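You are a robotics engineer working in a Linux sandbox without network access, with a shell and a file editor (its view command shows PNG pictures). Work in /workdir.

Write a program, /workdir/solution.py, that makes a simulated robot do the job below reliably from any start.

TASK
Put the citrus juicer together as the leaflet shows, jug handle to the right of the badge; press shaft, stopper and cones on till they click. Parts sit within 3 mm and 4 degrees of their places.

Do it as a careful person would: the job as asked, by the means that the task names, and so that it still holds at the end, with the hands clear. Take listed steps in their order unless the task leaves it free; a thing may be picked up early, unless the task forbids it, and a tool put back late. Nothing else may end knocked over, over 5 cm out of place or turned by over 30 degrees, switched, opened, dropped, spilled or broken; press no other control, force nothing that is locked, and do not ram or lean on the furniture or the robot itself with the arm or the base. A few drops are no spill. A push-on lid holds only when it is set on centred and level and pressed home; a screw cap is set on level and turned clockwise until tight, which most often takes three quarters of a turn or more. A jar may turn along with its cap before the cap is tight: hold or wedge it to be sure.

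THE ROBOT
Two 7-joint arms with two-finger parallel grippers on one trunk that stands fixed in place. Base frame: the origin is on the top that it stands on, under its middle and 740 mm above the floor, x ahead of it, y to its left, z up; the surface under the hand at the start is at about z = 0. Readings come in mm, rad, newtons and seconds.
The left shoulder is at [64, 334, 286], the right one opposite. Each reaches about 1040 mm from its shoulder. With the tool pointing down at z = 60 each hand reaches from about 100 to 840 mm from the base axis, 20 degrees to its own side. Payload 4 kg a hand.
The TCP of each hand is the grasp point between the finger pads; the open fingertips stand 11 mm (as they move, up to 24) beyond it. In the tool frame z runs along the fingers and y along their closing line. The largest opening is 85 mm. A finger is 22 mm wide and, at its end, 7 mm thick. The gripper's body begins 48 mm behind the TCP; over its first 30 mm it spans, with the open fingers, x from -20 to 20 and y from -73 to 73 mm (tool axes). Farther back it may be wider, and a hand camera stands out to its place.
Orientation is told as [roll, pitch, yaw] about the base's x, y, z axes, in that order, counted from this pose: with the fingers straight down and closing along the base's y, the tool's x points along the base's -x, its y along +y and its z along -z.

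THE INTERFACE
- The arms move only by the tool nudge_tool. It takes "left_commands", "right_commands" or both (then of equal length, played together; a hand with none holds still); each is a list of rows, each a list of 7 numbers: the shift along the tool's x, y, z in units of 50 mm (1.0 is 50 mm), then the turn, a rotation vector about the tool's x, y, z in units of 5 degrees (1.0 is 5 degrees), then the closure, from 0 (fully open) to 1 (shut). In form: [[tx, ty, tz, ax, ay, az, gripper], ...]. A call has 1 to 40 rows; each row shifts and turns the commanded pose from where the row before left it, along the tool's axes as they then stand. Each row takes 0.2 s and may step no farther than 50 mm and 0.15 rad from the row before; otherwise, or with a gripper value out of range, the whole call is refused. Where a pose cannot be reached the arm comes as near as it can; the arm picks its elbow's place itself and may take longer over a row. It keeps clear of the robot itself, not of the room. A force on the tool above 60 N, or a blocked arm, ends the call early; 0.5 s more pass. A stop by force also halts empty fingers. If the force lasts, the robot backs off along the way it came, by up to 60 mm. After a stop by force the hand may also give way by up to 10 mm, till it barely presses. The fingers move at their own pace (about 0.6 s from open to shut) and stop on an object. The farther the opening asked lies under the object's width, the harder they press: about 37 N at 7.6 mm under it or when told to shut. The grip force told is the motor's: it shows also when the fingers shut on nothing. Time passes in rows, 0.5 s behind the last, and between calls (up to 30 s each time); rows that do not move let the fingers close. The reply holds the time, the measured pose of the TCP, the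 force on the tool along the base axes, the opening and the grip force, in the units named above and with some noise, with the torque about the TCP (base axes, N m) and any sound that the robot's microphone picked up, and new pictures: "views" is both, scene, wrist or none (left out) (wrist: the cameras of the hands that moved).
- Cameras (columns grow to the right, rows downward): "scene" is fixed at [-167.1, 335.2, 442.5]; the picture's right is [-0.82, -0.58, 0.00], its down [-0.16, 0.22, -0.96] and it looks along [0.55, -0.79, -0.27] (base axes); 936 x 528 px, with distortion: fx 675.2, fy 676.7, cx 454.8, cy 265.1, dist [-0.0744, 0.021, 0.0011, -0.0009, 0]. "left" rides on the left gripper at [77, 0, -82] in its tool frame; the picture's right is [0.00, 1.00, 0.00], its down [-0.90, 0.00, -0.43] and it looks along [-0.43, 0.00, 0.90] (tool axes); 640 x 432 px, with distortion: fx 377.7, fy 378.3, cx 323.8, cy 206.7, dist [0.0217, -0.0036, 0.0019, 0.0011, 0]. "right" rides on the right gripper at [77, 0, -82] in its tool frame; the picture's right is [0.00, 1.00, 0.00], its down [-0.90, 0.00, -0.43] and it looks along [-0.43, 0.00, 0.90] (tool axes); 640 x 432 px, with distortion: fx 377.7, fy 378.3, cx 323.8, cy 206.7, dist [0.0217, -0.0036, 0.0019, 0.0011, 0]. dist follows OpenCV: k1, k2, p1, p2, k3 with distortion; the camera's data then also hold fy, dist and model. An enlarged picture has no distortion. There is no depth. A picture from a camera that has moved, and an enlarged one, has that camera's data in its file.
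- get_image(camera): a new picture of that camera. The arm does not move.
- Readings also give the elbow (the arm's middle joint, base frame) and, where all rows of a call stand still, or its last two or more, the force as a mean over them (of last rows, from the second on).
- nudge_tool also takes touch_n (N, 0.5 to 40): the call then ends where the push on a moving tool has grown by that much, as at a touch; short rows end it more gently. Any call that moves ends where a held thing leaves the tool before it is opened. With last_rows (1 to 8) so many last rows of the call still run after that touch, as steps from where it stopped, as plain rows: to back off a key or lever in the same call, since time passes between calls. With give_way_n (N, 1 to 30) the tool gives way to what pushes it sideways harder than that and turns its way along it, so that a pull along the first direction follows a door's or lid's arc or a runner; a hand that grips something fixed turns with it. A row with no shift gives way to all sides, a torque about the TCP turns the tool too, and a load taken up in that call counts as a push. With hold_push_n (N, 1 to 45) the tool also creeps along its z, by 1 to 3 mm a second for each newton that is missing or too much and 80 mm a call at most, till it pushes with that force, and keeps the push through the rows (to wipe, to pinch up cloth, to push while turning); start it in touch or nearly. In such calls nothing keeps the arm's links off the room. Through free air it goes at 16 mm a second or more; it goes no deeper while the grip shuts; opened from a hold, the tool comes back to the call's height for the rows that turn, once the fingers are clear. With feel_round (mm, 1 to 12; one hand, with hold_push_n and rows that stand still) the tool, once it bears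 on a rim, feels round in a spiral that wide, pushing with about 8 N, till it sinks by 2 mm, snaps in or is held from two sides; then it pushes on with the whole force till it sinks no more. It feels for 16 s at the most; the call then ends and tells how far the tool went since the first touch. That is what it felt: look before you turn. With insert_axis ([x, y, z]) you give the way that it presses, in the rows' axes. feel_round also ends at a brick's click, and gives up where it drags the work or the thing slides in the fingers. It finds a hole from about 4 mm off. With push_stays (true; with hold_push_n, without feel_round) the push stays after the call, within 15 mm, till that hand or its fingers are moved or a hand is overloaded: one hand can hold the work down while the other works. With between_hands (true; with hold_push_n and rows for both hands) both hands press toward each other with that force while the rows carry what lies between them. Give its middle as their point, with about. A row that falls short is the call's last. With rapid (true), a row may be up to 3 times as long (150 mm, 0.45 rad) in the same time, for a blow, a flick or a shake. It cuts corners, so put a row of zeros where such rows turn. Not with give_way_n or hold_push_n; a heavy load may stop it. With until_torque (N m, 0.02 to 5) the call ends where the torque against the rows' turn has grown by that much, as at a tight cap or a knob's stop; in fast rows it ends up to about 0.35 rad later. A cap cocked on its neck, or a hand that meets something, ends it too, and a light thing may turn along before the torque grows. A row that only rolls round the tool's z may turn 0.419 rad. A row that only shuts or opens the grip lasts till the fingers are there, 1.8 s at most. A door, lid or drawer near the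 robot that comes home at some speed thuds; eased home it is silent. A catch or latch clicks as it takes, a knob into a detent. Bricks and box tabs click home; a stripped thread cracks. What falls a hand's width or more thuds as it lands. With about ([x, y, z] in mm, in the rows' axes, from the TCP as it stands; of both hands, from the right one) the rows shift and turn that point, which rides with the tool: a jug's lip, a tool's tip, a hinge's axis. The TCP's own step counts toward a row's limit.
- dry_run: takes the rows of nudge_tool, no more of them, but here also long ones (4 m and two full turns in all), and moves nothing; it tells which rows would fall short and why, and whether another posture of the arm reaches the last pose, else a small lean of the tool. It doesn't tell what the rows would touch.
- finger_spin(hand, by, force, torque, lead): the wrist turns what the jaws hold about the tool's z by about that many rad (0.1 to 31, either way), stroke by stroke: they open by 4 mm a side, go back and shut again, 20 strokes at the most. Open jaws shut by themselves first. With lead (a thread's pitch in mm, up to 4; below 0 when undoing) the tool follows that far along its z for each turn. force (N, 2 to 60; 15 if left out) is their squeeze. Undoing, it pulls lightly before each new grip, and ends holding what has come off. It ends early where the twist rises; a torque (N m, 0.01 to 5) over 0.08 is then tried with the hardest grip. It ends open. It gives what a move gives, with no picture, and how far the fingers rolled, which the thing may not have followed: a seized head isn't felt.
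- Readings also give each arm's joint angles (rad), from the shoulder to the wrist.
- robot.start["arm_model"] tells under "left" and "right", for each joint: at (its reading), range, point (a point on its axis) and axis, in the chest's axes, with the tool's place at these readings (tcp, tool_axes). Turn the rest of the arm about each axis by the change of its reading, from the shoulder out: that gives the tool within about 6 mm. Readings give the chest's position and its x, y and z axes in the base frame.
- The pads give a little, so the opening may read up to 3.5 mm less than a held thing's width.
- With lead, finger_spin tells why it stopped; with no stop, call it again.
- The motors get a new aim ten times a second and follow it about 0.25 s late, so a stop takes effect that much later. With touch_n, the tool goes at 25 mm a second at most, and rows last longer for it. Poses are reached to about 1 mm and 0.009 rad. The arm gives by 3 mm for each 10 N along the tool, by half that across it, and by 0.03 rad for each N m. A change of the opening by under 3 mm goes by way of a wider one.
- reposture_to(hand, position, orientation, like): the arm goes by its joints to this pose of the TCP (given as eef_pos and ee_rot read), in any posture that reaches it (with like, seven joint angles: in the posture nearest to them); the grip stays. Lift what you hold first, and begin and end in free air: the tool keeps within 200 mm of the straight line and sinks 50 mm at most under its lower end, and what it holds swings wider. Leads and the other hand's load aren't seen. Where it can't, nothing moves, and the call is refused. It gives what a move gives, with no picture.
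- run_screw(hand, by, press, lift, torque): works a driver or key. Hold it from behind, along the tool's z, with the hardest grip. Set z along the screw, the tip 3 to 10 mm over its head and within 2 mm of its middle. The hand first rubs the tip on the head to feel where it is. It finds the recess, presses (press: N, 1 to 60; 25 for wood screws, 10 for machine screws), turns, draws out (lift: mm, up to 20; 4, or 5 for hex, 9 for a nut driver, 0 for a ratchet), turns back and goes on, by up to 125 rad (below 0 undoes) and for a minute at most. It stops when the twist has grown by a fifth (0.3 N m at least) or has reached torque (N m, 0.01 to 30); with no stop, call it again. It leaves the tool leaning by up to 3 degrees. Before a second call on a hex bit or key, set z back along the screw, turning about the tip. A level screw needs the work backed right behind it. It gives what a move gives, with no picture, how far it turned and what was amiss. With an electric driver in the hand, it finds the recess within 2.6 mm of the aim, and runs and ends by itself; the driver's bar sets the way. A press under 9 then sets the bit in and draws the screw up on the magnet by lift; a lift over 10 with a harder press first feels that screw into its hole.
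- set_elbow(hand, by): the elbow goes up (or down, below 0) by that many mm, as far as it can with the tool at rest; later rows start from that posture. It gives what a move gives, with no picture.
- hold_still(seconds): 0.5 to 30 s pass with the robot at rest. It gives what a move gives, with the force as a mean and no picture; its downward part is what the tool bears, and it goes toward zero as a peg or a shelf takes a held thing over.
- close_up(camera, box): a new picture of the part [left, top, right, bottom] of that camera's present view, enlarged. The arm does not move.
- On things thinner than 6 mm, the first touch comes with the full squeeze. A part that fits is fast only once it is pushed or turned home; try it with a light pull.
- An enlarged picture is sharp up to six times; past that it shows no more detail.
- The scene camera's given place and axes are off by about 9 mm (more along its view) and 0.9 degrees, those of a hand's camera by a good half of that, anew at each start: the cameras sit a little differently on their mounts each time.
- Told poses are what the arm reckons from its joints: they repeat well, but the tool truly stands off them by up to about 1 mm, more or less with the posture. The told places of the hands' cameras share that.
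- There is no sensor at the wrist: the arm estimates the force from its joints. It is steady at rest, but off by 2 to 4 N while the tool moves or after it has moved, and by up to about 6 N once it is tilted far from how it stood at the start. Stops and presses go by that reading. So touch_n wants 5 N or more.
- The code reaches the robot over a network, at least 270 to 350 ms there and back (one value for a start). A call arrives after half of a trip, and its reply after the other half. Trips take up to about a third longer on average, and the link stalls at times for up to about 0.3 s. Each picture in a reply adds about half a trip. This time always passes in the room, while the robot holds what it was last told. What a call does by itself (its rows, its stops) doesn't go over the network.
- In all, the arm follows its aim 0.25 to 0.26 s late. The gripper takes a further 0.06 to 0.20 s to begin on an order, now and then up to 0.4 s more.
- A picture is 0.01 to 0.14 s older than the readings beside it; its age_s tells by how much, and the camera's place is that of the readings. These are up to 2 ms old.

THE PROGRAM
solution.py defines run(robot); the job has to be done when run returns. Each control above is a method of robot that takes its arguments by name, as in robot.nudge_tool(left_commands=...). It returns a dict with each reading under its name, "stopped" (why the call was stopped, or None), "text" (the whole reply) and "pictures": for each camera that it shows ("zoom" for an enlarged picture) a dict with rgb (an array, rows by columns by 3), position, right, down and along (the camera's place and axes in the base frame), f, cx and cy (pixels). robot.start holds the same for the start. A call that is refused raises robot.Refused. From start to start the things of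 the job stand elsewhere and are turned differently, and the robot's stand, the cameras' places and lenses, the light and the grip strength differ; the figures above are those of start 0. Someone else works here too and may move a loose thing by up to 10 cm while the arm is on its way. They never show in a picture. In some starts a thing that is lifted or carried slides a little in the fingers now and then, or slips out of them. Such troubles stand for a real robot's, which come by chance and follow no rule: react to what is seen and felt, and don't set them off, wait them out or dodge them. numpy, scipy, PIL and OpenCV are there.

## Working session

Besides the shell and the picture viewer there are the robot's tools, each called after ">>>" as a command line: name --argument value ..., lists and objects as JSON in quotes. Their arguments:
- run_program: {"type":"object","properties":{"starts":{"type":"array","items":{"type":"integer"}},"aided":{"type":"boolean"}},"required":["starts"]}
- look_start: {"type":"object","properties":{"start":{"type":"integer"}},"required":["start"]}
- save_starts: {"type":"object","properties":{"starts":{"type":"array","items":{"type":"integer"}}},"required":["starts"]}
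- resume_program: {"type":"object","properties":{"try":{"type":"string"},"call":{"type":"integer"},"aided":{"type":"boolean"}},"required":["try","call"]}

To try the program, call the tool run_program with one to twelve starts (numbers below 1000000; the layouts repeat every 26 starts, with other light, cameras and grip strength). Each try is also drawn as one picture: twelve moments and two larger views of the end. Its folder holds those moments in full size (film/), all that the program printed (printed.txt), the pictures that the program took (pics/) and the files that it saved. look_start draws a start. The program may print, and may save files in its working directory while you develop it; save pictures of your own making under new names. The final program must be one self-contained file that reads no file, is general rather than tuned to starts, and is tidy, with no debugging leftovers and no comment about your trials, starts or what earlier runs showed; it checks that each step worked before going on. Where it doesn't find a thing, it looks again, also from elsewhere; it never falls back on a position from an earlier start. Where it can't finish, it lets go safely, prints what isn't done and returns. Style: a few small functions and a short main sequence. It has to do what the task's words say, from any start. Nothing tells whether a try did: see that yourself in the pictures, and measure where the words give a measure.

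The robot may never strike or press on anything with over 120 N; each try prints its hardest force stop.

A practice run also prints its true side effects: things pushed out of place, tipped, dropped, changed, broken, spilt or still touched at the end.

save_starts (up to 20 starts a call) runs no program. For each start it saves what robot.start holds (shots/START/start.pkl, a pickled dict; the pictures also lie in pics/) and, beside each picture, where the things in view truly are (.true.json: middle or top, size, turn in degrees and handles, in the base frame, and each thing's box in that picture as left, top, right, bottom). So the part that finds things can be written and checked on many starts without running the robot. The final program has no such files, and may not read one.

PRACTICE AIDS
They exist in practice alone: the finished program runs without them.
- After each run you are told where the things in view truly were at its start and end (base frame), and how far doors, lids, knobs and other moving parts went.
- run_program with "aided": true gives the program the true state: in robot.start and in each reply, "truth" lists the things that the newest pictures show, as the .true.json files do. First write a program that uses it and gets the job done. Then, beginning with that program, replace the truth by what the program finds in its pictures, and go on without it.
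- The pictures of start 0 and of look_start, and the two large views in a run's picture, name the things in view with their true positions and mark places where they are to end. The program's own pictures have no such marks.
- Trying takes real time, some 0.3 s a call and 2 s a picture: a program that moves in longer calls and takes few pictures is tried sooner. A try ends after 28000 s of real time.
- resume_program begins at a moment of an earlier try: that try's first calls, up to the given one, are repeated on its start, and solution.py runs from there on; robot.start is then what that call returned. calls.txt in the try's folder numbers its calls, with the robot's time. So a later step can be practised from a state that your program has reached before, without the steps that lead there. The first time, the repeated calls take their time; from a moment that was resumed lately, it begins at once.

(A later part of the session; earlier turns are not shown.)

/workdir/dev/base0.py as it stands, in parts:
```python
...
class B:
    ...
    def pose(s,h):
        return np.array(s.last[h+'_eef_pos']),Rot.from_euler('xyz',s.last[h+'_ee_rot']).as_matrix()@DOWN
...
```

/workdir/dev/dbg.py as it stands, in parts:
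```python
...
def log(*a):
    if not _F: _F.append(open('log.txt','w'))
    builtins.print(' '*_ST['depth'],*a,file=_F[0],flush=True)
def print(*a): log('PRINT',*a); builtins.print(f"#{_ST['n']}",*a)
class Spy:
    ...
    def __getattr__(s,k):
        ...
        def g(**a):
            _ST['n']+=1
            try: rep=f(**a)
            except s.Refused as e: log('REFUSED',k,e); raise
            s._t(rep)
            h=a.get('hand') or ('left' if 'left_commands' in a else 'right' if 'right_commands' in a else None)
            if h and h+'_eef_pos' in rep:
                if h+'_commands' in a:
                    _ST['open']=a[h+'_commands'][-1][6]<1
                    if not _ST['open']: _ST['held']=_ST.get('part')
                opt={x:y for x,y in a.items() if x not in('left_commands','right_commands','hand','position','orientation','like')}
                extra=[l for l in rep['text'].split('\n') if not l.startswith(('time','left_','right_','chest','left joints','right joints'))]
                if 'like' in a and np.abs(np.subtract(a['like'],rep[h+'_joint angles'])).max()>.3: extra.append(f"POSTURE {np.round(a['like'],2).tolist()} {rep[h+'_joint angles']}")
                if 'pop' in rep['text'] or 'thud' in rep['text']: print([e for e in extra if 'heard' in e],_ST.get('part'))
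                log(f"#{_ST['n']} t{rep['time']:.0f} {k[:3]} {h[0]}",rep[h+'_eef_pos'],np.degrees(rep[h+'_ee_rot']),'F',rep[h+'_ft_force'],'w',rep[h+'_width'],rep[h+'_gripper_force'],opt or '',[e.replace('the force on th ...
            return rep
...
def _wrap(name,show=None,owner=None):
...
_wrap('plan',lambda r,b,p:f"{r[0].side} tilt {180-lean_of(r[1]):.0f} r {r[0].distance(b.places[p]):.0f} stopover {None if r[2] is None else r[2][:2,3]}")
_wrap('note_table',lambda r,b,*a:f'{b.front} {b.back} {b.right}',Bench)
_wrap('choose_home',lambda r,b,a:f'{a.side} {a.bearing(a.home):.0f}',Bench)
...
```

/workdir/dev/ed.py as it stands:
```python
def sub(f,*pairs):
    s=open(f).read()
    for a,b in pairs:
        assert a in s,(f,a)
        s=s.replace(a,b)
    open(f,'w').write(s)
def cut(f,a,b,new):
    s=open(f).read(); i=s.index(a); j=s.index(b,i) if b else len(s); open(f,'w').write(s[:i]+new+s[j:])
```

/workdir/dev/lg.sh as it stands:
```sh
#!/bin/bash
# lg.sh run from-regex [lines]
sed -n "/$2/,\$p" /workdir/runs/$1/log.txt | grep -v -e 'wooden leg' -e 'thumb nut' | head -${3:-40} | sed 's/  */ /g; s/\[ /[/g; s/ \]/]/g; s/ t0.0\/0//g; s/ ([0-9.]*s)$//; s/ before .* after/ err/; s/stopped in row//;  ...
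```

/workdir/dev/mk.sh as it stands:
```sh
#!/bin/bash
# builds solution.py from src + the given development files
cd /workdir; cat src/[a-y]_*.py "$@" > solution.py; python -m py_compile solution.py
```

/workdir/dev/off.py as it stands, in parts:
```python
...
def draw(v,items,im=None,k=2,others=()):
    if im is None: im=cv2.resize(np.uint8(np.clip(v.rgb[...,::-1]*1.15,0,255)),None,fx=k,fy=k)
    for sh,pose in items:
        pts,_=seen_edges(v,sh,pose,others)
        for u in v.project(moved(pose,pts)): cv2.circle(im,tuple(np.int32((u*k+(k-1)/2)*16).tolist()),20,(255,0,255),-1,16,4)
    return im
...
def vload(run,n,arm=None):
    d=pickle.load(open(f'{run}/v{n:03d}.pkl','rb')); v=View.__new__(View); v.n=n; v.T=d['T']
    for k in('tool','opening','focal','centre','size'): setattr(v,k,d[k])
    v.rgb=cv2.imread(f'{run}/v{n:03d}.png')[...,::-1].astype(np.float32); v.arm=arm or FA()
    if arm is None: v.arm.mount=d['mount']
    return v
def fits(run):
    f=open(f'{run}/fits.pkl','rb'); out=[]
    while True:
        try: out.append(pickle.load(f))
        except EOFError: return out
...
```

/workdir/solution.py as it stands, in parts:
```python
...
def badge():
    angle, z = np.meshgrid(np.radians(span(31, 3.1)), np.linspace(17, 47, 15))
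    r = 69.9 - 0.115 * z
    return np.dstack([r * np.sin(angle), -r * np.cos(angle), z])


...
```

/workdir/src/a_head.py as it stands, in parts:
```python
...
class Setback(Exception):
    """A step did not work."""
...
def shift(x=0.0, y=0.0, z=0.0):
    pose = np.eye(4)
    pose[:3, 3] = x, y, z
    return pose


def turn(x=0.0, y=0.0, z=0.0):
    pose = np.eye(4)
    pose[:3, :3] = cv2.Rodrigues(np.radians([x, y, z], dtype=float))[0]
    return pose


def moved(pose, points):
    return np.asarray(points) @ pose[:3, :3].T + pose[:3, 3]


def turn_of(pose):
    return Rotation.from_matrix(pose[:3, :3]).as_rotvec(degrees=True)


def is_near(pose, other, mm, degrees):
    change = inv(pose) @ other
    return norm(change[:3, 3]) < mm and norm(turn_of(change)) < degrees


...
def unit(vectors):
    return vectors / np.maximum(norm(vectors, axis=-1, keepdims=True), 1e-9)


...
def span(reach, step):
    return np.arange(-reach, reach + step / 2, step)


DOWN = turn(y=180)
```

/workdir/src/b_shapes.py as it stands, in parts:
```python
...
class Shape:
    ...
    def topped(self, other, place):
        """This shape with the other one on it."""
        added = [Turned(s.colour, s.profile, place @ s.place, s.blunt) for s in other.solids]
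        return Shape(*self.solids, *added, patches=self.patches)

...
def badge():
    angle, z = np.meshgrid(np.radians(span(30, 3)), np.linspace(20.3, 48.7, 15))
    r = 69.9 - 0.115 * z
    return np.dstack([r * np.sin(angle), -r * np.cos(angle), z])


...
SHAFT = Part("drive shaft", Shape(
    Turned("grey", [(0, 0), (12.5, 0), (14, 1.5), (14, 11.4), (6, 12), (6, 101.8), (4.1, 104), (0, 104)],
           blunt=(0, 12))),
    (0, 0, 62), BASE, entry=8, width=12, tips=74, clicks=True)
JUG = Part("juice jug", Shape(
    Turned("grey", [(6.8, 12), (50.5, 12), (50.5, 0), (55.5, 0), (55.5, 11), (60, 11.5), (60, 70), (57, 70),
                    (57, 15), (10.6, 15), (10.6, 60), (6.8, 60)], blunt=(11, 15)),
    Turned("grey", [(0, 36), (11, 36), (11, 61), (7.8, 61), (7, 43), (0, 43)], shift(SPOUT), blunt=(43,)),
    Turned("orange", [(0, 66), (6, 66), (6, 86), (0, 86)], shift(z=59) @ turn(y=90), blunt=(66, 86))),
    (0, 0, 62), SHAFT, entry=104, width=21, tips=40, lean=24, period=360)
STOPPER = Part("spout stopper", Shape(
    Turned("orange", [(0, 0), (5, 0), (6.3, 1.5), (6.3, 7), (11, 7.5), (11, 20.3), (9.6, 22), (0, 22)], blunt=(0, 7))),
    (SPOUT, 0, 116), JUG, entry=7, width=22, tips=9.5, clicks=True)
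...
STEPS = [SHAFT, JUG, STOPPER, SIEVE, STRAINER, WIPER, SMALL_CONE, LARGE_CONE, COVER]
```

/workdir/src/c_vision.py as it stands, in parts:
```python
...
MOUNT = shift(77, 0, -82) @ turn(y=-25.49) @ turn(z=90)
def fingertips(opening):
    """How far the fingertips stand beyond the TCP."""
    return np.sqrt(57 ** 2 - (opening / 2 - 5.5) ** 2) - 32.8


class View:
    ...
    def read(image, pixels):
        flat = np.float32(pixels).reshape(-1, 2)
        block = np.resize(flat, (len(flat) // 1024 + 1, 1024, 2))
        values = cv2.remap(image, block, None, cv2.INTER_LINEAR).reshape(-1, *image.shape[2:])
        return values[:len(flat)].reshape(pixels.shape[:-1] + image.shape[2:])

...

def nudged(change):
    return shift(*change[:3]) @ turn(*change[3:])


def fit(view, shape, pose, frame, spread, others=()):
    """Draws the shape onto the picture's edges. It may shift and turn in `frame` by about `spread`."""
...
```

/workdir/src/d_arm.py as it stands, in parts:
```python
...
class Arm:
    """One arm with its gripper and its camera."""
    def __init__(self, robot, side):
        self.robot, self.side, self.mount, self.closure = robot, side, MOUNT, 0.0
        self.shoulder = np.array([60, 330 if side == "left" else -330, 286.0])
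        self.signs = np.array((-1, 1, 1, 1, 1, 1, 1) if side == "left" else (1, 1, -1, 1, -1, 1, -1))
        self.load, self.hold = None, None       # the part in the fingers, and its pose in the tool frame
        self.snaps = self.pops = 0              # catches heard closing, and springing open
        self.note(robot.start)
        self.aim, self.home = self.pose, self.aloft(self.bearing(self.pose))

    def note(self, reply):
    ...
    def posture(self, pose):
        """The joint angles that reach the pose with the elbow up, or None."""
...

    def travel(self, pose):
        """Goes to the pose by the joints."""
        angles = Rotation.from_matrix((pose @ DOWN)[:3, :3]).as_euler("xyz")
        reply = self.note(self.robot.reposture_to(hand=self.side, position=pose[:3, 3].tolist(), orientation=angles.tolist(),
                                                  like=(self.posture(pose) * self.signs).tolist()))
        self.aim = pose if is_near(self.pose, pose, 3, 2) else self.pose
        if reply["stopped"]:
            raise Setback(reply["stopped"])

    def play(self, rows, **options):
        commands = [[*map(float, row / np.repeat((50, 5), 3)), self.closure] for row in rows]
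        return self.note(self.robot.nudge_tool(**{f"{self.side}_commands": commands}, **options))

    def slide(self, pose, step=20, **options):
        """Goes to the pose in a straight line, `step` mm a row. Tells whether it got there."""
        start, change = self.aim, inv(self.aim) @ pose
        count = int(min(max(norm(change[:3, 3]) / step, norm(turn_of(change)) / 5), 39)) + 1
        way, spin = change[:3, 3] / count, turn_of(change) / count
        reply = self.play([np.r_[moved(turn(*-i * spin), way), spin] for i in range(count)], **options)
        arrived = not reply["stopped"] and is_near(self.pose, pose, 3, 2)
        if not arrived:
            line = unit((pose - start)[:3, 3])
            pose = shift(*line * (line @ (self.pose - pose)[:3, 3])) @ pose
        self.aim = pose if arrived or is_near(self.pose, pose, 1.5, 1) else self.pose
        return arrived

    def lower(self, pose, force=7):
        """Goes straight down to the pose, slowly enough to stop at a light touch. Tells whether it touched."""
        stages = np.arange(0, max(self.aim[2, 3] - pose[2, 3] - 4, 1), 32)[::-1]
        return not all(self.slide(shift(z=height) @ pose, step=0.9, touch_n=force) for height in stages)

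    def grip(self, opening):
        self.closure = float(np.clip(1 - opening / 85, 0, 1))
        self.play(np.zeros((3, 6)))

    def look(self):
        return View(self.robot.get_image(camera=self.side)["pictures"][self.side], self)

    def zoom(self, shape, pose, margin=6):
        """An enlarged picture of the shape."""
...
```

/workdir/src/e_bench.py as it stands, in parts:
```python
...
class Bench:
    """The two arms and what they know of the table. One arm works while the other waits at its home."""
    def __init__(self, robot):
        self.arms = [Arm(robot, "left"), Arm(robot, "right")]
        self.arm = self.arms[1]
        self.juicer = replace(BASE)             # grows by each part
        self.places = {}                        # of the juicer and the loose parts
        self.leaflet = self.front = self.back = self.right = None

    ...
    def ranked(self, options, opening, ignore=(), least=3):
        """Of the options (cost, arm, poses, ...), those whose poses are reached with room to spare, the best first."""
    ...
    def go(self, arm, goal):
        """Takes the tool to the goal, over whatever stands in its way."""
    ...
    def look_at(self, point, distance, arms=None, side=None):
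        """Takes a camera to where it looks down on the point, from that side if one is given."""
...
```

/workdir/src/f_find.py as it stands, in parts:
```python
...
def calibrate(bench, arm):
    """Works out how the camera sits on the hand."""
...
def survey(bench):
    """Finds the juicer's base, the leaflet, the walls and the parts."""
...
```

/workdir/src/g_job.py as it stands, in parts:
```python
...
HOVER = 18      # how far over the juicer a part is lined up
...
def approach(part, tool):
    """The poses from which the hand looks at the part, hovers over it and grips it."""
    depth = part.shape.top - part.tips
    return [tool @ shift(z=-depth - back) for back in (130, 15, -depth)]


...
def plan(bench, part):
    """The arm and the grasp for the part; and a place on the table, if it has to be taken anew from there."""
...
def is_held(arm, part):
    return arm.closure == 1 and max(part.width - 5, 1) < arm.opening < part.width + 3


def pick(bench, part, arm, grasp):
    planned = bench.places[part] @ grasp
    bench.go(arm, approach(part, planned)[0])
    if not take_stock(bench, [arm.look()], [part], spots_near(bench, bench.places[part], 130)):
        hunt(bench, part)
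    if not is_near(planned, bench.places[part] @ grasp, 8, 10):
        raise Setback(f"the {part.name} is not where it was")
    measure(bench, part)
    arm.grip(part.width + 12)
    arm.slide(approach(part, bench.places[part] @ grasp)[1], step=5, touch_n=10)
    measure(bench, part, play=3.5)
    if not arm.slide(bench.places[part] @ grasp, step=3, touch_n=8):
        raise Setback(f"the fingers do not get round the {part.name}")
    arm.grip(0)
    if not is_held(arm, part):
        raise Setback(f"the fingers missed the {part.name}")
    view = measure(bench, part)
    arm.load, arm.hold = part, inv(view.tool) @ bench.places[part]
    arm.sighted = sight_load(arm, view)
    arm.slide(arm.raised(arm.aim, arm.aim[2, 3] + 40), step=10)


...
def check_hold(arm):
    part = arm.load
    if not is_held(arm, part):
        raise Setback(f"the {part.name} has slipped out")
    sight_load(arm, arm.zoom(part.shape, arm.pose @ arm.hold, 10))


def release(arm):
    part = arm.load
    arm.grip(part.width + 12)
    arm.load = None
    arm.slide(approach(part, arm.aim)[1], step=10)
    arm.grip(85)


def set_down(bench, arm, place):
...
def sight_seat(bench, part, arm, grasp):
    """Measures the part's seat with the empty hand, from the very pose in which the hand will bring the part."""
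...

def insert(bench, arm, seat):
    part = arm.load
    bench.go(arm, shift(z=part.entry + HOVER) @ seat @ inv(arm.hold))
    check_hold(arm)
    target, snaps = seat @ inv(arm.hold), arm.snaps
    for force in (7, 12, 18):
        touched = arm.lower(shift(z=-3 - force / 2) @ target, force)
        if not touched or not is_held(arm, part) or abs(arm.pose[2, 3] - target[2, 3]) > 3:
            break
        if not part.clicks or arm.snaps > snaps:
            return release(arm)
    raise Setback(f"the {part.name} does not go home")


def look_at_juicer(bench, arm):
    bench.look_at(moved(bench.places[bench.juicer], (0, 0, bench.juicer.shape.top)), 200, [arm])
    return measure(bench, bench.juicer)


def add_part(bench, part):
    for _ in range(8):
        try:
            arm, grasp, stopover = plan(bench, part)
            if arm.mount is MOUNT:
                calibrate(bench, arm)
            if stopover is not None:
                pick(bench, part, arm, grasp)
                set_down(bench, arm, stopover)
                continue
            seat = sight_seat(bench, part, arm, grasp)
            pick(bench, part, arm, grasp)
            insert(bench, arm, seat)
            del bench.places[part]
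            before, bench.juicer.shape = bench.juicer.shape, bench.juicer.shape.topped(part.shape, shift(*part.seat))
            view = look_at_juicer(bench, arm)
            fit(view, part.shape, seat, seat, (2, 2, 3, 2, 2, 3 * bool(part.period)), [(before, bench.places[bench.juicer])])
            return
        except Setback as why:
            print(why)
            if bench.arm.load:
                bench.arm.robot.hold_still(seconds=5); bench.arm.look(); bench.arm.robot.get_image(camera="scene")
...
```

```bash
cd /workdir && dev/lg.sh 020_start11 'add_part small' 34; dev/lg.sh 020_start6 'add_part large' 34
```

```text
 > add_part small reamer cone
 plan right tilt 0 r 617 stopover None
 > sight_seat small reamer cone right
 #210 t492 rep r [309.4, -163.4, 210.6] [0.2 -0.2 -61.3] F [-1.2, 0.6, 0.0] w 85.3 0.0 
 fit v211 juicer base [309.1 -163.3 0.] d [-0. -0.2 0.] [0. 0. 0.] sup 0.87 e 0.85 err [0.1 0.7 0.] y1.0
 fit v212 drive shaft [309.2 -163.8 62.] d [0.5 0. 0.] [0. 0. 0.] sup 0.97 e 0.83 err [0.2 0.2 0.]
 > pick small reamer cone right
 #213 t497 rep r [400.5, 185.6, 191.7] [0. 0. -93.4] F [-0.9, -0.4, 1.5] w 85.3 0.1 
 search v214 small reamer cone [406.5 195.5] 0.76 err 1 | [411. 195.5] 0.52 err 5
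 PRINT the small reamer cone is not where it was
 #215 t499 nud r [400.7, 184.8, 231.5] [0. 0. -93.4] F [-0.2, -0.7, -0.7] w 85.3 0.1 
 #216 t501 nud r [400.7, 184.7, 231.6] [0. 0. -93.4] F [-0.3, -1.0, -0.3] w 85.3 0.0 
 plan right tilt 0 r 629 stopover None
 > sight_seat small reamer cone right
 #217 t506 rep r [308.9, -163.2, 210.7] [-0.2 0. 178.8] F [0.4, 0.0, -0.1] w 85.3 0.0 
 fit v218 juicer base [309.1 -164.1 0.] d [0. -0. 0.] [0. 0. 0.] sup 0.96 e 0.85 err [0.1 -0.1 0.] y1.0
 fit v219 drive shaft [308.5 -164. 62.] d [-0.1 -0.7 0.] [0. 0. 0.] sup 0.99 e 0.82 err [-0.5 -0. 0.]
 > pick small reamer cone right
 #220 t511 rep r [406.1, 195.7, 191.5] [0. -0.2 -93.6] F [-0.4, -0.1, 0.1] w 85.3 0.1 
 search v221 small reamer cone [405. 195.5] 0.75 err 1 | [411. 194.] 0.56 err 5
 fit v222 small reamer cone [406.1 194.8 0.] d [-0.4 0.1 0.] [0. 0. 0.] sup 0.99 e 0.79 err [0.1 -0.2 -0.2]
 #223 t514 nud r [406.3, 195.4, 191.9] [0.1 -0.1 -93.2] F [-0.4, 0.0, -0.1] w 54.1 0.0 
 #224 t520 nud r [406.3, 195.7, 75.7] [0. -0.2 -93.2] F [-0.6, 0.9, 0.4] w 54.1 0.0 {'touch_n': 10} 
 fit v225 small reamer cone [406.1 194.6 0.] d [0. -0.3 0.] [0. 0. 0.] sup 0.98 e 0.80 err [0.1 -0.4 -0.2]
 #226 t525 nud r [406.4, 195.2, 26.7] [0. -0.2 -93.2] F [-0.5, 0.1, 1.4] w 54.3 0.0 {'touch_n': 8} 
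 #227 t526 nud r [406.5, 195.4, 26.8] [0.1 -0.1 -93.2] F [-0.6, 0.1, 1.2] w 40.8 37.8 
 fit v228 small reamer cone [406.4 194.5 0.] d [0.2 -0.1 0.] [0. 0. 0.] sup 0.96 e 0.59 err [0.4 -0.5 -0.2]
 fit v228 small reamer cone [406.3 194.1 -0.8] d [-0.1 -0.4 -0.8] [0.1 0.2 -0.] sup 0.97 e 0.62 err [0.3 -0.9 -1.1] t0.2/0
 #229 t529 nud r [406.8, 195.2, 67.7] [0.1 -0.1 -93.2] F [0.4, 0.4, -0.1] w 40.8 37.9 
 > insert right
 #230 t533 rep r [309.3, -164.0, 210.9] [0.1 -0.1 179.] F [0.7, 1.0, -0.1] w 40.8 37.6 
 > check_hold right
 fit v231 small reamer cone [308.3 -163.9 183.9] d [-0.1 -0.1 -0.2] [-0.1 0.1 0.] sup 0.93 e 0.57 err [-0.7 0.1 -0.4] t0.1/0
 #232 t537 nud r [309.7, -163.9, 198.8] [0.1 -0.1 179.] F [-0.1, 0.3, 0.0] w 40.8 38.0 {'touch_n': 7} 
 > add_part large reamer cone
 plan right tilt 0 r 454 stopover None
 > sight_seat large reamer cone right
 #211 t542 rep r [315.8, -366.2, 225.8] [0. 0.1 -110.8] F [1.8, 0.9, 0.7] w 85.2 0.0 
 fit v212 juicer base [316.7 -366.4 0.] d [-0. 0.4 0.] [0. 0. 0.] sup 0.90 e 0.87 err [0.7 0.6 0.] y-1.3
 fit v213 small reamer cone [316.1 -366.2 147.] d [-0.2 -0.6 0.] [0. 0. 0.] sup 0.94 e 0.85 err [0.1 0.8 -0.2]
 > pick large reamer cone right
 #214 t548 rep r [233.9, -750.2, 201.2] [-0.2 -0.2 142.4] F [2.7, -0.2, 1.9] w 85.2 0.0 
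 search v215 large reamer cone [234. -754.] 0.83 err 2 | [244.5 -772.] 0.30 err 22
 fit v216 large reamer cone [232.8 -753.9 0.] d [-0.4 0.1 0.] [0. 0. 0.] sup 0.96 e 0.83 err [0.8 0.1 -1.]
 #217 t551 nud r [234.0, -749.9, 201.2] [-0.1 -0.2 142.5] F [3.0, -0.2, 1.1] w 70.3 0.0 
 #218 t557 nud r [233.2, -754.6, 85.8] [-0.2 -0.2 142.5] F [0.9, 0.5, 1.6] w 70.3 0.0 {'touch_n': 10} 
 fit v219 large reamer cone [232.8 -753.9 0.] d [-0. 0. 0.] [0. 0. 0.] sup 0.87 e 0.70 err [0.8 0.1 -1.]
 #220 t562 nud r [232.9, -755.1, 20.2] [-0.1 -0.2 142.5] F [1.7, 0.0, 1.1] w 70.3 0.2 {'touch_n': 8} 
 #221 t564 nud r [233.1, -755.3, 20.0] [-0.1 -0.2 142.5] F [1.4, 0.2, 1.3] w 56.4 36.8 
 fit v222 large reamer cone [232. -754.5 0.] d [-0.1 0.1 0.] [0. 0. 0.] sup 0.86 e 0.49 err [0. 0.5 -1.]
 fit v222 large reamer cone [232. -754.5 -0.2] d [-0. 0. -0.2] [-0.1 -0.1 -0.] sup 0.86 e 0.50 err [-0.1 0.5 -1.2] t0.1/0
 #223 t567 nud r [232.7, -754.7, 60.2] [-0.1 -0.1 142.5] F [1.1, 0.6, 0.7] w 56.4 36.5 
 > insert right
 #224 t569 rep r [232.4, -754.3, 180.5] [-0.1 -0.1 142.5] F [0.9, 0.0, 0.4] w 56.4 36.7 
 #225 t573 rep r [316.7, -364.6, 225.1] [-0.4 0. -111.] F [1.5, -0.1, 0.2] w 56.4 36.3 
 > check_hold right
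 fit v226 large reamer cone [316.3 -365.7 205.1] d [0. -0. -0.] [-0.1 0. -0.] sup 0.80 e 0.49 err [0.3 0.1 0.1] t0.2/0
 #227 t581 nud r [316.5, -364.8, 195.2] [-0.4 -0.1 -110.9] F [1.1, 0.0, 0.7] w 56.4 36.9 {'touch_n': 7} 
 PRINT ['heard: snap, pop'] large reamer cone
 #228 t588 nud r [317.0, -364.9, 170.1] [-0.4 -0.1 -110.9] F [0.9, 0.2, 1.8] w 56.4 36.9 {'touch_n': 7} ['heard: snap, pop', ' 33 : TOUCH']
 > release right
 #229 t590 nud r [317.1, -365.0, 170.0] [-0.4 -0.1 -110.9] F [1.3, -0.4, 0.9] w 70.3 0.2 
 #230 t592 nud r [316.5, -365.4, 235.2] [-0.3 0. -110.9] F [1.5, 0.6, 0.5] w 70.3 0.0 
 #231 t594 nud r [316.5, -365.4, 234.9] [-0.4 0. -110.9] F [1.3, 0.4, 0.2] w 85.2 0.1 
 > look_at_juicer right
 #232 t596 rep r [312.0, -380.5, 310.2] [0.1 0.1 -108.1] F [1.3, 0.7, -1.7] w 85.2 0.0 
 fit v234 juicer base [316.7 -366.6 0.] d [0.3 -0. 0.] [0. 0. 0.] sup 0.82 e 0.85 err [0.7 0.4 0.] y-1.3
 fit v234 large reamer cone [316.2 -365.3 151.9] d [0.8 -0.3 1.9] [0.5 0.6 -0.] sup 0.95 e 0.96 err [0.3 1.1 0.9] t0.8/0
```

```bash
cd /workdir && python - <<'E'
exec(open('dev/ed.py').read())
sub('src/b_shapes.py',("np.radians(span(31, 3.1)), np.linspace(17, 47, 15)","np.radians(span(30, 3)), np.linspace(20.3, 48.7, 15)"))
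E
cat > /tmp/a.py <<'E'
exec(open('/workdir/dev/off.py').read())
ims=[]
run='runs/020_start1'
for n in(74,79):
    F=[f for f in fits(run) if f[0]==n][-1]
    v=vload(run,n); k=1
    a=draw(v,[(JUG.shape,F[3])],k=k); b=draw(v,[(JUG.shape,F[4])],k=k)
    ims.append(np.vstack([cv2.resize(x,(560,380),interpolation=cv2.INTER_AREA) for x in(a,b)]))
cv2.imwrite('dev/v.png',np.hstack(ims))
E
python /tmp/a.py; dev/lg.sh 020_start11 'add_part juice jug' 40 | grep -A8 check_hold
```

```text
 > check_hold right
 fit v84 juice jug [309.1 -164.2 184.3] d [0.1 0. 0.4] [0.1 -0.2 -0.4] sup 0.95 e 0.55 err [0.2 0.2 0.4] y0.7 t0.3/0
 #85 t222 nud r [309.3, -163.7, 214.4] [-0.2 0. 17.3] F [-0.1, -0.5, -1.0] w 20.8 37.8 {'touch_n': 7} 
 #86 t230 nud r [309.9, -163.6, 181.9] [-0.2 0. 17.4] F [0.7, -1.0, 0.1] w 20.8 37.8 {'touch_n': 7} 
 #87 t238 nud r [309.3, -164.4, 149.4] [-0.2 0. 17.4] F [-0.9, -0.4, -1.5] w 20.8 37.3 {'touch_n': 7} 
 #88 t245 nud r [309.9, -163.9, 125.6] [-0.1 -0.1 17.4] F [0.1, -1.2, 0.8] w 20.8 38.1 {'touch_n': 7} [' 30 : TOUCH']
 > release right
 #89 t246 nud r [309.9, -163.9, 125.5] [-0.1 -0.1 17.4] F [0.0, -1.1, 0.5] w 33.3 0.0 
 #90 t249 nud r [310.0, -162.7, 169.6] [-0.2 0. 17.4] F [-0.1, -1.3, -0.6] w 33.3 0.0 
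```

View /workdir/dev/v.png

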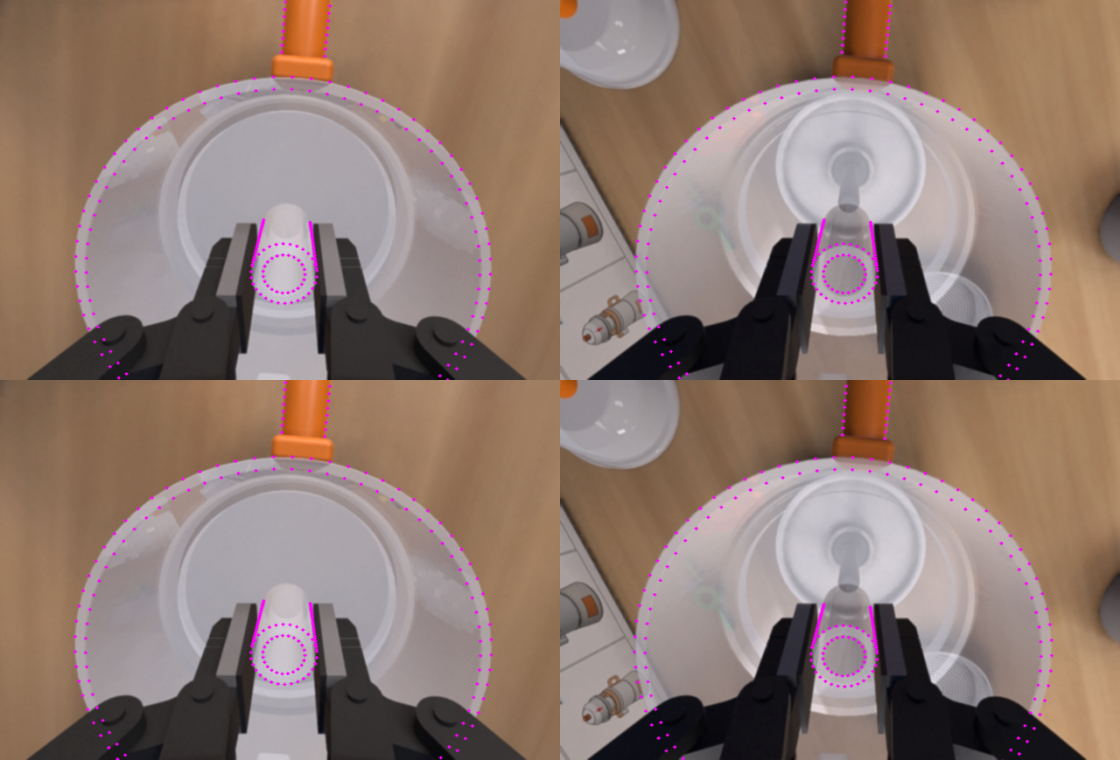

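```bash
cd /workdir && sed -n 76,82p runs/020_start1/calls.txt | cut -c1-160; cat > dev/e4.py <<'E'
def _run(robot):
    a=Arm(robot,'right'); a.closure=1.0
    def rows(dz,n): return [np.r_[moved(turn(*-turn_of(a.pose)),(0,0,dz/n)),0,0,0]]*n
    up,down=rows(30,10),rows(-30,10)
    for name,opt in(('plain',{}),('touch',dict(touch_n=7))):
        out=[]
        for i in range(4):
            a.play(np.zeros((1,6)),**opt); out.append(a.pose[:3,3].copy())
        print(name,'zero',np.array(out).tolist())
        out=[]
        for i in range(5):
            a.play(up,**opt); a.play(down,**opt); out.append(a.pose[:3,3].copy())
        print(name,'updown',np.array(out).tolist())
E
cat dev/dbg.py dev/e4.py >/tmp/x.py; dev/mk.sh /tmp/x.py
```

```text
76 214.7 s reposture_to
77 231.1 s reposture_to
78 232.3 s reposture_to
79 232.7 s close_up
80 241.1 s nudge_tool
81 249.2 s nudge_tool
82 257.2 s nudge_tool
```

>>> resume_program --try "020_start1" --call 78 --aided true

```text
start 1: the program ran to its end; ended at 298 s after 30 calls; force stops 0; side effects: cj jug is still touched; picture: runs/021_start1/film.png
truly, at the start (base frame, mm): juicer base middle [273.0, -177.0, 35.0], turned -115.0 degrees; juice jug middle [217.0, -454.0, 35.0], turned 96.0 degrees; fine juice sieve middle [250.0, 20.0, 14.0], turned 144.0 degrees; pulp strainer middle [457.0, 195.0, 17.0], turned -139.0 degrees; pulp wiper middle [434.0, -170.0, 8.0], turned -83.0 degrees; dust cover middle [438.0, -377.0, 37.0], turned -106.0 degrees; drive shaft middle [305.0, 211.0, 52.0], turned 130.0 degrees; spout stopper middle [461.0, 79.0, 11.0], turned 13.0 degrees; small reamer cone middle [423.0, -30.0, 20.0], turned -81.0 degrees; large reamer cone middle [479.0, -534.0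, 27.0], turned -24.0 degrees; juicer leaflet middle [629.0, -160.0, 133.0], turned -90.0 degrees; press spindle middle [325.0, 335.0, 31.0], turned -90.0 degrees; spindle holder middle [325.0, 335.0, 15.0], turned -90.0 degrees
truly, at the end (base frame, mm): juicer base middle [273.0, -177.0, 35.0], turned -115.0 degrees; juice jug middle [270.0, -182.0, 219.0], turned -115.0 degrees; fine juice sieve middle [250.0, 20.0, 14.0], turned 144.0 degrees; pulp strainer middle [457.0, 195.0, 17.0], turned -139.0 degrees; pulp wiper middle [434.0, -170.0, 8.0], turned -83.0 degrees; dust cover middle [438.0, -377.0, 37.0], turned -106.0 degrees; drive shaft middle [273.0, -177.0, 114.0], turned 165.0 degrees; spout stopper middle [461.0, 79.0, 11.0], turned 13.0 degrees; small reamer cone middle [423.0, -30.0, 20.0], turned -81.0 degrees; large reamer cone middle [479.0, -534.0, 27.0], turned -24.0 degrees; juicer leaflet middle [629.0, -160.0, 133.0], turned -90.0 degrees; wooden leg middle [300.0, 540.0, 30.0], turned -90.0 degrees; wooden leg middle [300.0, 480.0, 30.0], turned -90.0 degrees; pasta press base middle [320.0, 670.0, 48.0], turned -90.0 degrees; thumb nut middle [235.0, 480.0, 7.0], turned -90.0 degrees
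#4 plain zero [[273.4, -173.5, 250.0], [273.4, -173.5, 250.0], [273.4, -173.5, 250.0], [273.4, -173.5, 250.0]]
#14 plain updown [[273.5, -173.6, 249.7], [273.1, -173.6, 249.7], [273.3, -173.3, 249.6], [273.2, -172.9, 249.6], [273.3, -173.2, 249.3]]
#18 touch zero [[273.4, -173.0, 249.7], [273.4, -173.1, 249.6], [273.4, -173.1, 249.7], [273.4, -173.1, 249.7]]
#28 touch updown [[272.7, -173.8, 248.7], [273.3, -173.1, 249.7], [273.3, -173.9, 249.5], [273.1, -173.3, 249.5], [273.2, -173.5, 249.3]]
#28 BAD ['jug 122.0 0 0', 'stopper 268.9 0 0']
```

```bash
cd /workdir && cat > dev/e4.py <<'E'
def _run(robot):
    a=Arm(robot,'right'); a.closure=1.0
    R=turn(*-turn_of(a.pose))
    def rows(dz,n,dx=0): return [np.r_[moved(R,(dx/n,0,dz/n)),0,0,0]]*n
    def p(): return a.pose[:3,3].tolist()
    for name,opt in(('plain',{}),('touch',dict(touch_n=7))):
        for dz,n,dx in((32,36,0),(32,38,0),(30,30,0),(30,30,1.2)):
            o=[p()]
            a.play(rows(dz,8,dx)); o.append(p()); a.play(rows(-dz,n,-dx),**opt); o.append(p()); a.play(np.zeros((5,6))); o.append(p())
            print(name,dz,n,dx,o)
E
cat dev/dbg.py dev/e4.py >/tmp/x.py; dev/mk.sh /tmp/x.py
```

```text
(no output)
```

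>>> resume_program --try "020_start1" --call 78 --aided true

```text
start 1: the program ran to its end; ended at 328 s after 26 calls; force stops 0; side effects: cj jug is still touched; picture: runs/022_start1/film.png
truly, at the start (base frame, mm): juicer base middle [273.0, -177.0, 35.0], turned -115.0 degrees; juice jug middle [217.0, -454.0, 35.0], turned 96.0 degrees; fine juice sieve middle [250.0, 20.0, 14.0], turned 144.0 degrees; pulp strainer middle [457.0, 195.0, 17.0], turned -139.0 degrees; pulp wiper middle [434.0, -170.0, 8.0], turned -83.0 degrees; dust cover middle [438.0, -377.0, 37.0], turned -106.0 degrees; drive shaft middle [305.0, 211.0, 52.0], turned 130.0 degrees; spout stopper middle [461.0, 79.0, 11.0], turned 13.0 degrees; small reamer cone middle [423.0, -30.0, 20.0], turned -81.0 degrees; large reamer cone middle [479.0, -534.0, 27.0], turned -24.0 degrees; juicer leaflet middle [629.0, -160.0, 133.0], turned -90.0 degrees; press spindle middle [325.0, 335.0, 31.0], turned -90.0 degrees; spindle holder middle [325.0, 335.0, 15.0], turned -90.0 degrees
truly, at the end (base frame, mm): juicer base middle [273.0, -177.0, 35.0], turned -115.0 degrees; juice jug middle [271.0, -184.0, 217.0], turned -115.0 degrees; fine juice sieve middle [250.0, 20.0, 14.0], turned 144.0 degrees; pulp strainer middle [457.0, 195.0, 17.0], turned -139.0 degrees; pulp wiper middle [434.0, -170.0, 8.0], turned -83.0 degrees; dust cover middle [438.0, -377.0, 37.0], turned -106.0 degrees; drive shaft middle [273.0, -177.0, 114.0], turned 165.0 degrees; spout stopper middle [461.0, 79.0, 11.0], turned 13.0 degrees; small reamer cone middle [423.0, -30.0, 20.0], turned -81.0 degrees; large reamer cone middle [479.0, -534.0, 27.0], turned -24.0 degrees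; juicer leaflet middle [629.0, -160.0, 133.0], turned -90.0 degrees; wooden leg middle [300.0, 540.0, 30.0], turned -90.0 degrees; wooden leg middle [300.0, 480.0, 30.0], turned -90.0 degrees; pasta press base middle [320.0, 670.0, 48.0], turned -90.0 degrees; thumb nut middle [235.0, 480.0, 7.0], turned -90.0 degrees
#3 plain 32 36 0 [[273.3, -173.7, 249.7], [273.2, -173.7, 281.7], [273.0, -173.4, 248.8], [273.0, -173.5, 248.8]]
#6 plain 32 38 0 [[273.0, -173.5, 248.8], [273.5, -173.6, 280.6], [273.7, -173.2, 248.9], [273.7, -173.1, 249.1]]
#9 plain 30 30 0 [[273.7, -173.1, 249.1], [273.6, -173.3, 279.7], [273.2, -173.5, 248.8], [273.3, -173.5, 249.0]]
#12 plain 30 30 1.2 [[273.3, -173.5, 249.0], [273.6, -173.5, 278.9], [273.6, -174.3, 248.3], [273.6, -174.2, 248.5]]
#15 touch 32 36 0 [[273.6, -174.2, 248.5], [273.5, -174.3, 280.6], [273.8, -174.8, 247.5], [273.8, -174.8, 247.6]]
#18 touch 32 38 0 [[273.8, -174.8, 247.6], [273.5, -175.1, 279.4], [273.7, -174.1, 247.7], [273.8, -174.1, 247.9]]
#21 touch 30 30 0 [[273.8, -174.1, 247.9], [273.7, -174.5, 278.7], [273.9, -174.5, 247.4], [273.9, -174.5, 247.6]]
#24 touch 30 30 1.2 [[273.9, -174.5, 247.6], [274.3, -174.7, 278.3], [273.9, -175.2, 247.2], [273.9, -175.2, 247.4]]
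#24 BAD ['jug 120.0 0 0', 'stopper 268.9 0 0']
```

```bash
cd /workdir && cat > dev/e4.py <<'E'
def _run(robot):
    a=Arm(robot,'right'); a.closure=1.0
    a.play([np.array([0,0,-10.,0,0,0])]*6)
    for ax,vals in((0,(.02,.04,.06,.14,.16)),(2,(.04,.14)),(5,(.002,.004,.02,.035,.06,.08,.1,.14)),(4,(.02,.06))):
        o=[]
        for v in vals:
            r=np.zeros(6); r[ax]=v
            p=a.pose; a.play([r]*40); d=inv(p)@a.pose; q=a.pose
            a.play([-r]*40); e=inv(q)@a.pose
            o.append((v,round(np.r_[d[:3,3],turn_of(d)][ax]/40,3),round(np.r_[e[:3,3],turn_of(e)][ax]/40,3)))
        print(ax,np.array(o).tolist())
E
cat dev/dbg.py dev/e4.py >/tmp/x.py; dev/mk.sh /tmp/x.py
```

```text
(no output)
```

>>> resume_program --try "020_start1" --call 78 --aided true

```text
start 1: the program ran to its end; ended at 536 s after 37 calls; force stops 0; side effects: cj jug is still touched; picture: runs/023_start1/film.png
truly, at the start (base frame, mm): juicer base middle [273.0, -177.0, 35.0], turned -115.0 degrees; juice jug middle [217.0, -454.0, 35.0], turned 96.0 degrees; fine juice sieve middle [250.0, 20.0, 14.0], turned 144.0 degrees; pulp strainer middle [457.0, 195.0, 17.0], turned -139.0 degrees; pulp wiper middle [434.0, -170.0, 8.0], turned -83.0 degrees; dust cover middle [438.0, -377.0, 37.0], turned -106.0 degrees; drive shaft middle [305.0, 211.0, 52.0], turned 130.0 degrees; spout stopper middle [461.0, 79.0, 11.0], turned 13.0 degrees; small reamer cone middle [423.0, -30.0, 20.0], turned -81.0 degrees; large reamer cone middle [479.0, -534.0, 27.0], turned -24.0 degrees; juicer leaflet middle [629.0, -160.0, 133.0], turned -90.0 degrees; press spindle middle [325.0, 335.0, 31.0], turned -90.0 degrees; spindle holder middle [325.0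, 335.0, 15.0], turned -90.0 degrees
truly, at the end (base frame, mm): juicer base middle [273.0, -177.0, 35.0], turned -115.0 degrees; juice jug middle [275.0, -170.0, 278.0], turned -116.0 degrees; fine juice sieve middle [250.0, 20.0, 14.0], turned 144.0 degrees; pulp strainer middle [457.0, 195.0, 17.0], turned -139.0 degrees; pulp wiper middle [434.0, -170.0, 8.0], turned -83.0 degrees; dust cover middle [438.0, -377.0, 37.0], turned -106.0 degrees; drive shaft middle [273.0, -177.0, 114.0], turned 165.0 degrees; spout stopper middle [461.0, 79.0, 11.0], turned 13.0 degrees; small reamer cone middle [423.0, -30.0, 20.0], turned -81.0 degrees; large reamer cone middle [479.0, -534.0, 27.0], turned -24.0 degrees; juicer leaflet middle [629.0, -160.0, 133.0], turned -90.0 degrees; wooden leg middle [300.0, 540.0, 30.0], turned -90.0 degrees; wooden leg middle [300.0, 480.0, 30.0], turned -90.0 degrees; pasta press base middle [320.0, 670.0, 48.0], turned -90.0 degrees; thumb nut middle [235.0, 480.0, 7.0], turned -90.0 degrees
#11 0 [[0.02, 0.003, -0.0], [0.04, -0.0, -0.0], [0.06, 0.097, -0.088], [0.14, 0.092, -0.084], [0.16, 0.198, -0.216]]
#15 2 [[0.04, 0.0, 0.0], [0.14, 0.082, -0.081]]
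#31 5 [[0.002, 0.0, -0.0], [0.004, -0.0, -0.0], [0.02, 0.025, -0.013], [0.035, 0.034, -0.036], [0.06, 0.049, -0.049], [0.08, 0.076, -0.076], [0.1, 0.09, -0.09], [0.14, 0.127, -0.127]]
#35 4 [[0.02, 0.024, -0.02], [0.06, 0.06, -0.056]]
#35 BAD ['jug 181.5 -1 0', 'stopper 268.9 0 0']
```

```bash
cd /workdir && python - <<'E'
exec(open('dev/ed.py').read())
sub('src/c_vision.py',('''def nudged(change):
    return shift(*change[:3]) @ turn(*change[3:])


''',''))
sub('src/a_head.py',('''def moved(pose, points):''','''def nudged(change):
    return shift(*change[:3]) @ turn(*change[3:])


def moved(pose, points):'''),
('''def is_near(pose, other, mm, degrees):
    change = inv(pose) @ other
    return norm(change[:3, 3]) < mm and norm(turn_of(change)) < degrees
''','''def change_between(pose, other):
    """The shift and the turn, in the pose's axes, that lead to the other pose."""
    change = inv(pose) @ other
    return np.r_[change[:3, 3], turn_of(change)]


def is_near(pose, other, mm, degrees):
    change = change_between(pose, other)
    return norm(change[:3]) < mm and norm(change[3:]) < degrees
'''))
cut('src/d_arm.py','    def travel(self','    def grip(self','''    def travel(self, pose):
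        """Goes to the pose by the joints."""
        angles = Rotation.from_matrix((pose @ DOWN)[:3, :3]).as_euler("xyz")
        try:
            reply = self.note(self.robot.reposture_to(hand=self.side, position=pose[:3, 3].tolist(), orientation=angles.tolist(),
                                                      like=(self.posture(pose) * self.signs).tolist()))
        except self.robot.Refused as why:
            raise Setback(why)
        self.aim = pose if is_near(self.pose, pose, 3, 2) else self.pose
        if reply["stopped"]:
            raise Setback(reply["stopped"])

    def play(self, rows, **options):
        commands = [[*map(float, row / np.repeat((50, 5), 3)), self.closure] for row in rows]
        return self.note(self.robot.nudge_tool(**{f"{self.side}_commands": commands}, **options))

    def slide(self, pose, step=20, **options):
        """Goes to the pose in a straight line, `step` mm a row. Tells whether it got there."""
        start, change = self.aim, change_between(self.aim, pose)
        count = int(min(max(norm(change[:3]) / step, norm(change[3:]) / 5), 39)) + 1
        rows, reached = [], start
        for share in np.arange(1, count + 1) / count:
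            row = change_between(reached, start @ nudged(share * change))
            rows.append(np.r_[row[:3].round(1), row[3:].round(2)])      # the robot rounds each row like this
            reached = reached @ nudged(rows[-1])
        arrived = not self.play(rows, **options)["stopped"] and is_near(self.pose, pose, 3, 2)
        if not arrived:
            line = unit((pose - start)[:3, 3])
            pose = shift(*line * (line @ (self.pose - pose)[:3, 3])) @ pose
        self.aim = pose if arrived or is_near(self.pose, pose, 1.5, 1) else self.pose
        return arrived

    def lower(self, pose, force=7):
        """Goes straight down to the pose, slowly enough to stop at a light touch. Tells whether it touched."""
        stages = np.arange(0, max(self.aim[2, 3] - pose[2, 3] - 4, 1), 32)[::-1]
        return not all(self.slide(shift(z=height) @ pose, step=0.9, touch_n=force) for height in stages)

''')
sub('src/d_arm.py',("        self.snaps = self.pops = 0 ","        self.sighted = None\n        self.snaps = self.pops = 0 "))
sub('src/e_bench.py',("        self.leaflet = self.front","        self.fitted = []\n        self.leaflet = self.front"))
sub('src/g_job.py',('''    if not is_near(planned, bench.places[part] @ grasp, 8, 10):
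        raise Setback(f"the {part.name} is not where it was")
    measure''','''    poses = approach(part, bench.places[part] @ grasp)
    if not is_near(arm.aim, poses[0], 8, 10):
        if not bench.ranked([(0, arm, poses)], part.width + 12, [part], least=12):
            raise Setback(f"the {part.name} is not where it was")
        bench.go(arm, poses[0])
    measure'''),
('''    planned = bench.places[part] @ grasp
    bench.go(arm, approach(part, planned)[0])''','''    bench.go(arm, approach(part, bench.places[part] @ grasp)[0])'''))
cut('src/g_job.py','def insert(',None,'''def insert(bench, arm, seat):
    """Lowers the held part onto its seat. One that clicks is let go just short of it, so that it centres itself."""
    part = arm.load
    bench.go(arm, shift(z=part.entry + HOVER) @ seat @ inv(arm.hold))
    check_hold(arm)
    arm.zoom(bench.juicer.shape, bench.places[bench.juicer], 10)
    target = seat @ inv(arm.hold)
    touched = arm.lower(shift(z=1.5 if part.clicks else -6) @ target)
    if not (touched or part.clicks) or not is_held(arm, part) or abs(arm.pose[2, 3] - target[2, 3]) > 3:
        raise Setback(f"the {part.name} does not go home")
    release(arm)


def press(bench, part, force):
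    """Presses on top of the part with the shut fingers."""
    top = bench.places[bench.juicer] @ shift(*part.seat) @ shift(z=part.shape.top + fingertips(0))
    options = [(0, arm, [shift(z=rise) @ top @ turn(z=yaw) @ DOWN for rise in (15, 0)])
               for arm in bench.arms if arm.mount is not MOUNT for yaw in range(0, 360, 15)]
    for _, arm, (above, on) in bench.ranked(options, 0, [bench.juicer])[:1]:
        bench.go(arm, above)
        arm.grip(0)
        arm.lower(shift(z=-3 - force / 2) @ on, force)
        arm.slide(above, step=5)
        arm.grip(85)


def press_home(bench):
    """Presses until a click has been heard for each catch, also for one that has sprung open again."""
    catches = [part for part in bench.fitted if part.clicks]
    for force, part in product((10, 16, 24), (STOPPER, SHAFT) if catches[-1] is STOPPER else catches[-1:]):
        if sum(arm.snaps - arm.pops for arm in bench.arms) >= len(catches):
            return
        press(bench, part, force)
    print("no click")


def is_seated(bench, part):
    """Looks at the juicer, and tells whether the part sits in its place on it."""
    place = bench.places[bench.juicer]
    whole, seat = bench.juicer.shape.topped(part.shape, shift(*part.seat)), place @ shift(*part.seat)
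    bench.look_at(moved(place, (0, 0, whole.top)), 200, [arm for arm in bench.arms if arm.mount is not MOUNT])
    view = bench.arm.zoom(whole, place, 10)
    found, support = fit(view, part.shape, seat, seat, (2, 2, 3, 2, 2, 3 * bool(part.period)), [(bench.juicer.shape, place)])
    return support > 0.6


def bring(bench, part):
    """Takes the part onto the juicer, by way of a stopover on the table if it has to be taken anew."""
    for _ in range(3):
        arm, grasp, stopover = plan(bench, part)
        if arm.mount is MOUNT:
            calibrate(bench, arm)
        if stopover is None:
            seat = sight_seat(bench, part, arm, grasp)
            pick(bench, part, arm, grasp)
            return insert(bench, arm, seat)
        pick(bench, part, arm, grasp)
        set_down(bench, arm, stopover)


def recover(bench, part):
    arm = bench.arm
    if arm.load:
        arm.robot.hold_still(seconds=5); arm.look(); arm.robot.get_image(camera="scene")
        raise SystemError("loaded")
    if arm.closure == 1:
        arm.grip(part.width + 12)
    arm.slide(arm.aim @ shift(z=-60))
    arm.grip(85)


def add_part(bench, part):
    for _ in range(8):
        try:
            bring(bench, part)
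            if not is_seated(bench, part):
                print("not seated")
            del bench.places[part]
            bench.fitted.append(part)
            bench.juicer.shape = bench.juicer.shape.topped(part.shape, shift(*part.seat))
            return press_home(bench)
        except Setback as why:
            print(why)
            recover(bench, part)
    raise Setback("gave up")


def run(robot):
    bench = Bench(robot)
    survey(bench)
    for part in STEPS:
        add_part(bench, part)
    bench.go(bench.arm, bench.arm.home)
''')
sub('dev/dbg.py',("look_at_juicer","is_seated press"),
("if 'pop' in rep['text'] or 'thud' in rep['text']: print([e for e in extra if 'heard' in e],_ST.get('part'))",
 "if 'pop' in rep['text'] or 'thud' in rep['text']: print([e for e in extra if 'heard' in e],_ST.get('part'))"),
("_wrap('note_table'","""_sl=Arm.slide
def _slide(self,*a,**k):
    r=_sl(self,*a,**k); log('   off',(self.pose-self.aim)[:3,3],turn_of(inv(self.aim)@self.pose)); return r
Arm.slide=_slide
_wrap('note_table'"""))
E
dev/mk.sh dev/dbg.py
```

```text
(no output)
```

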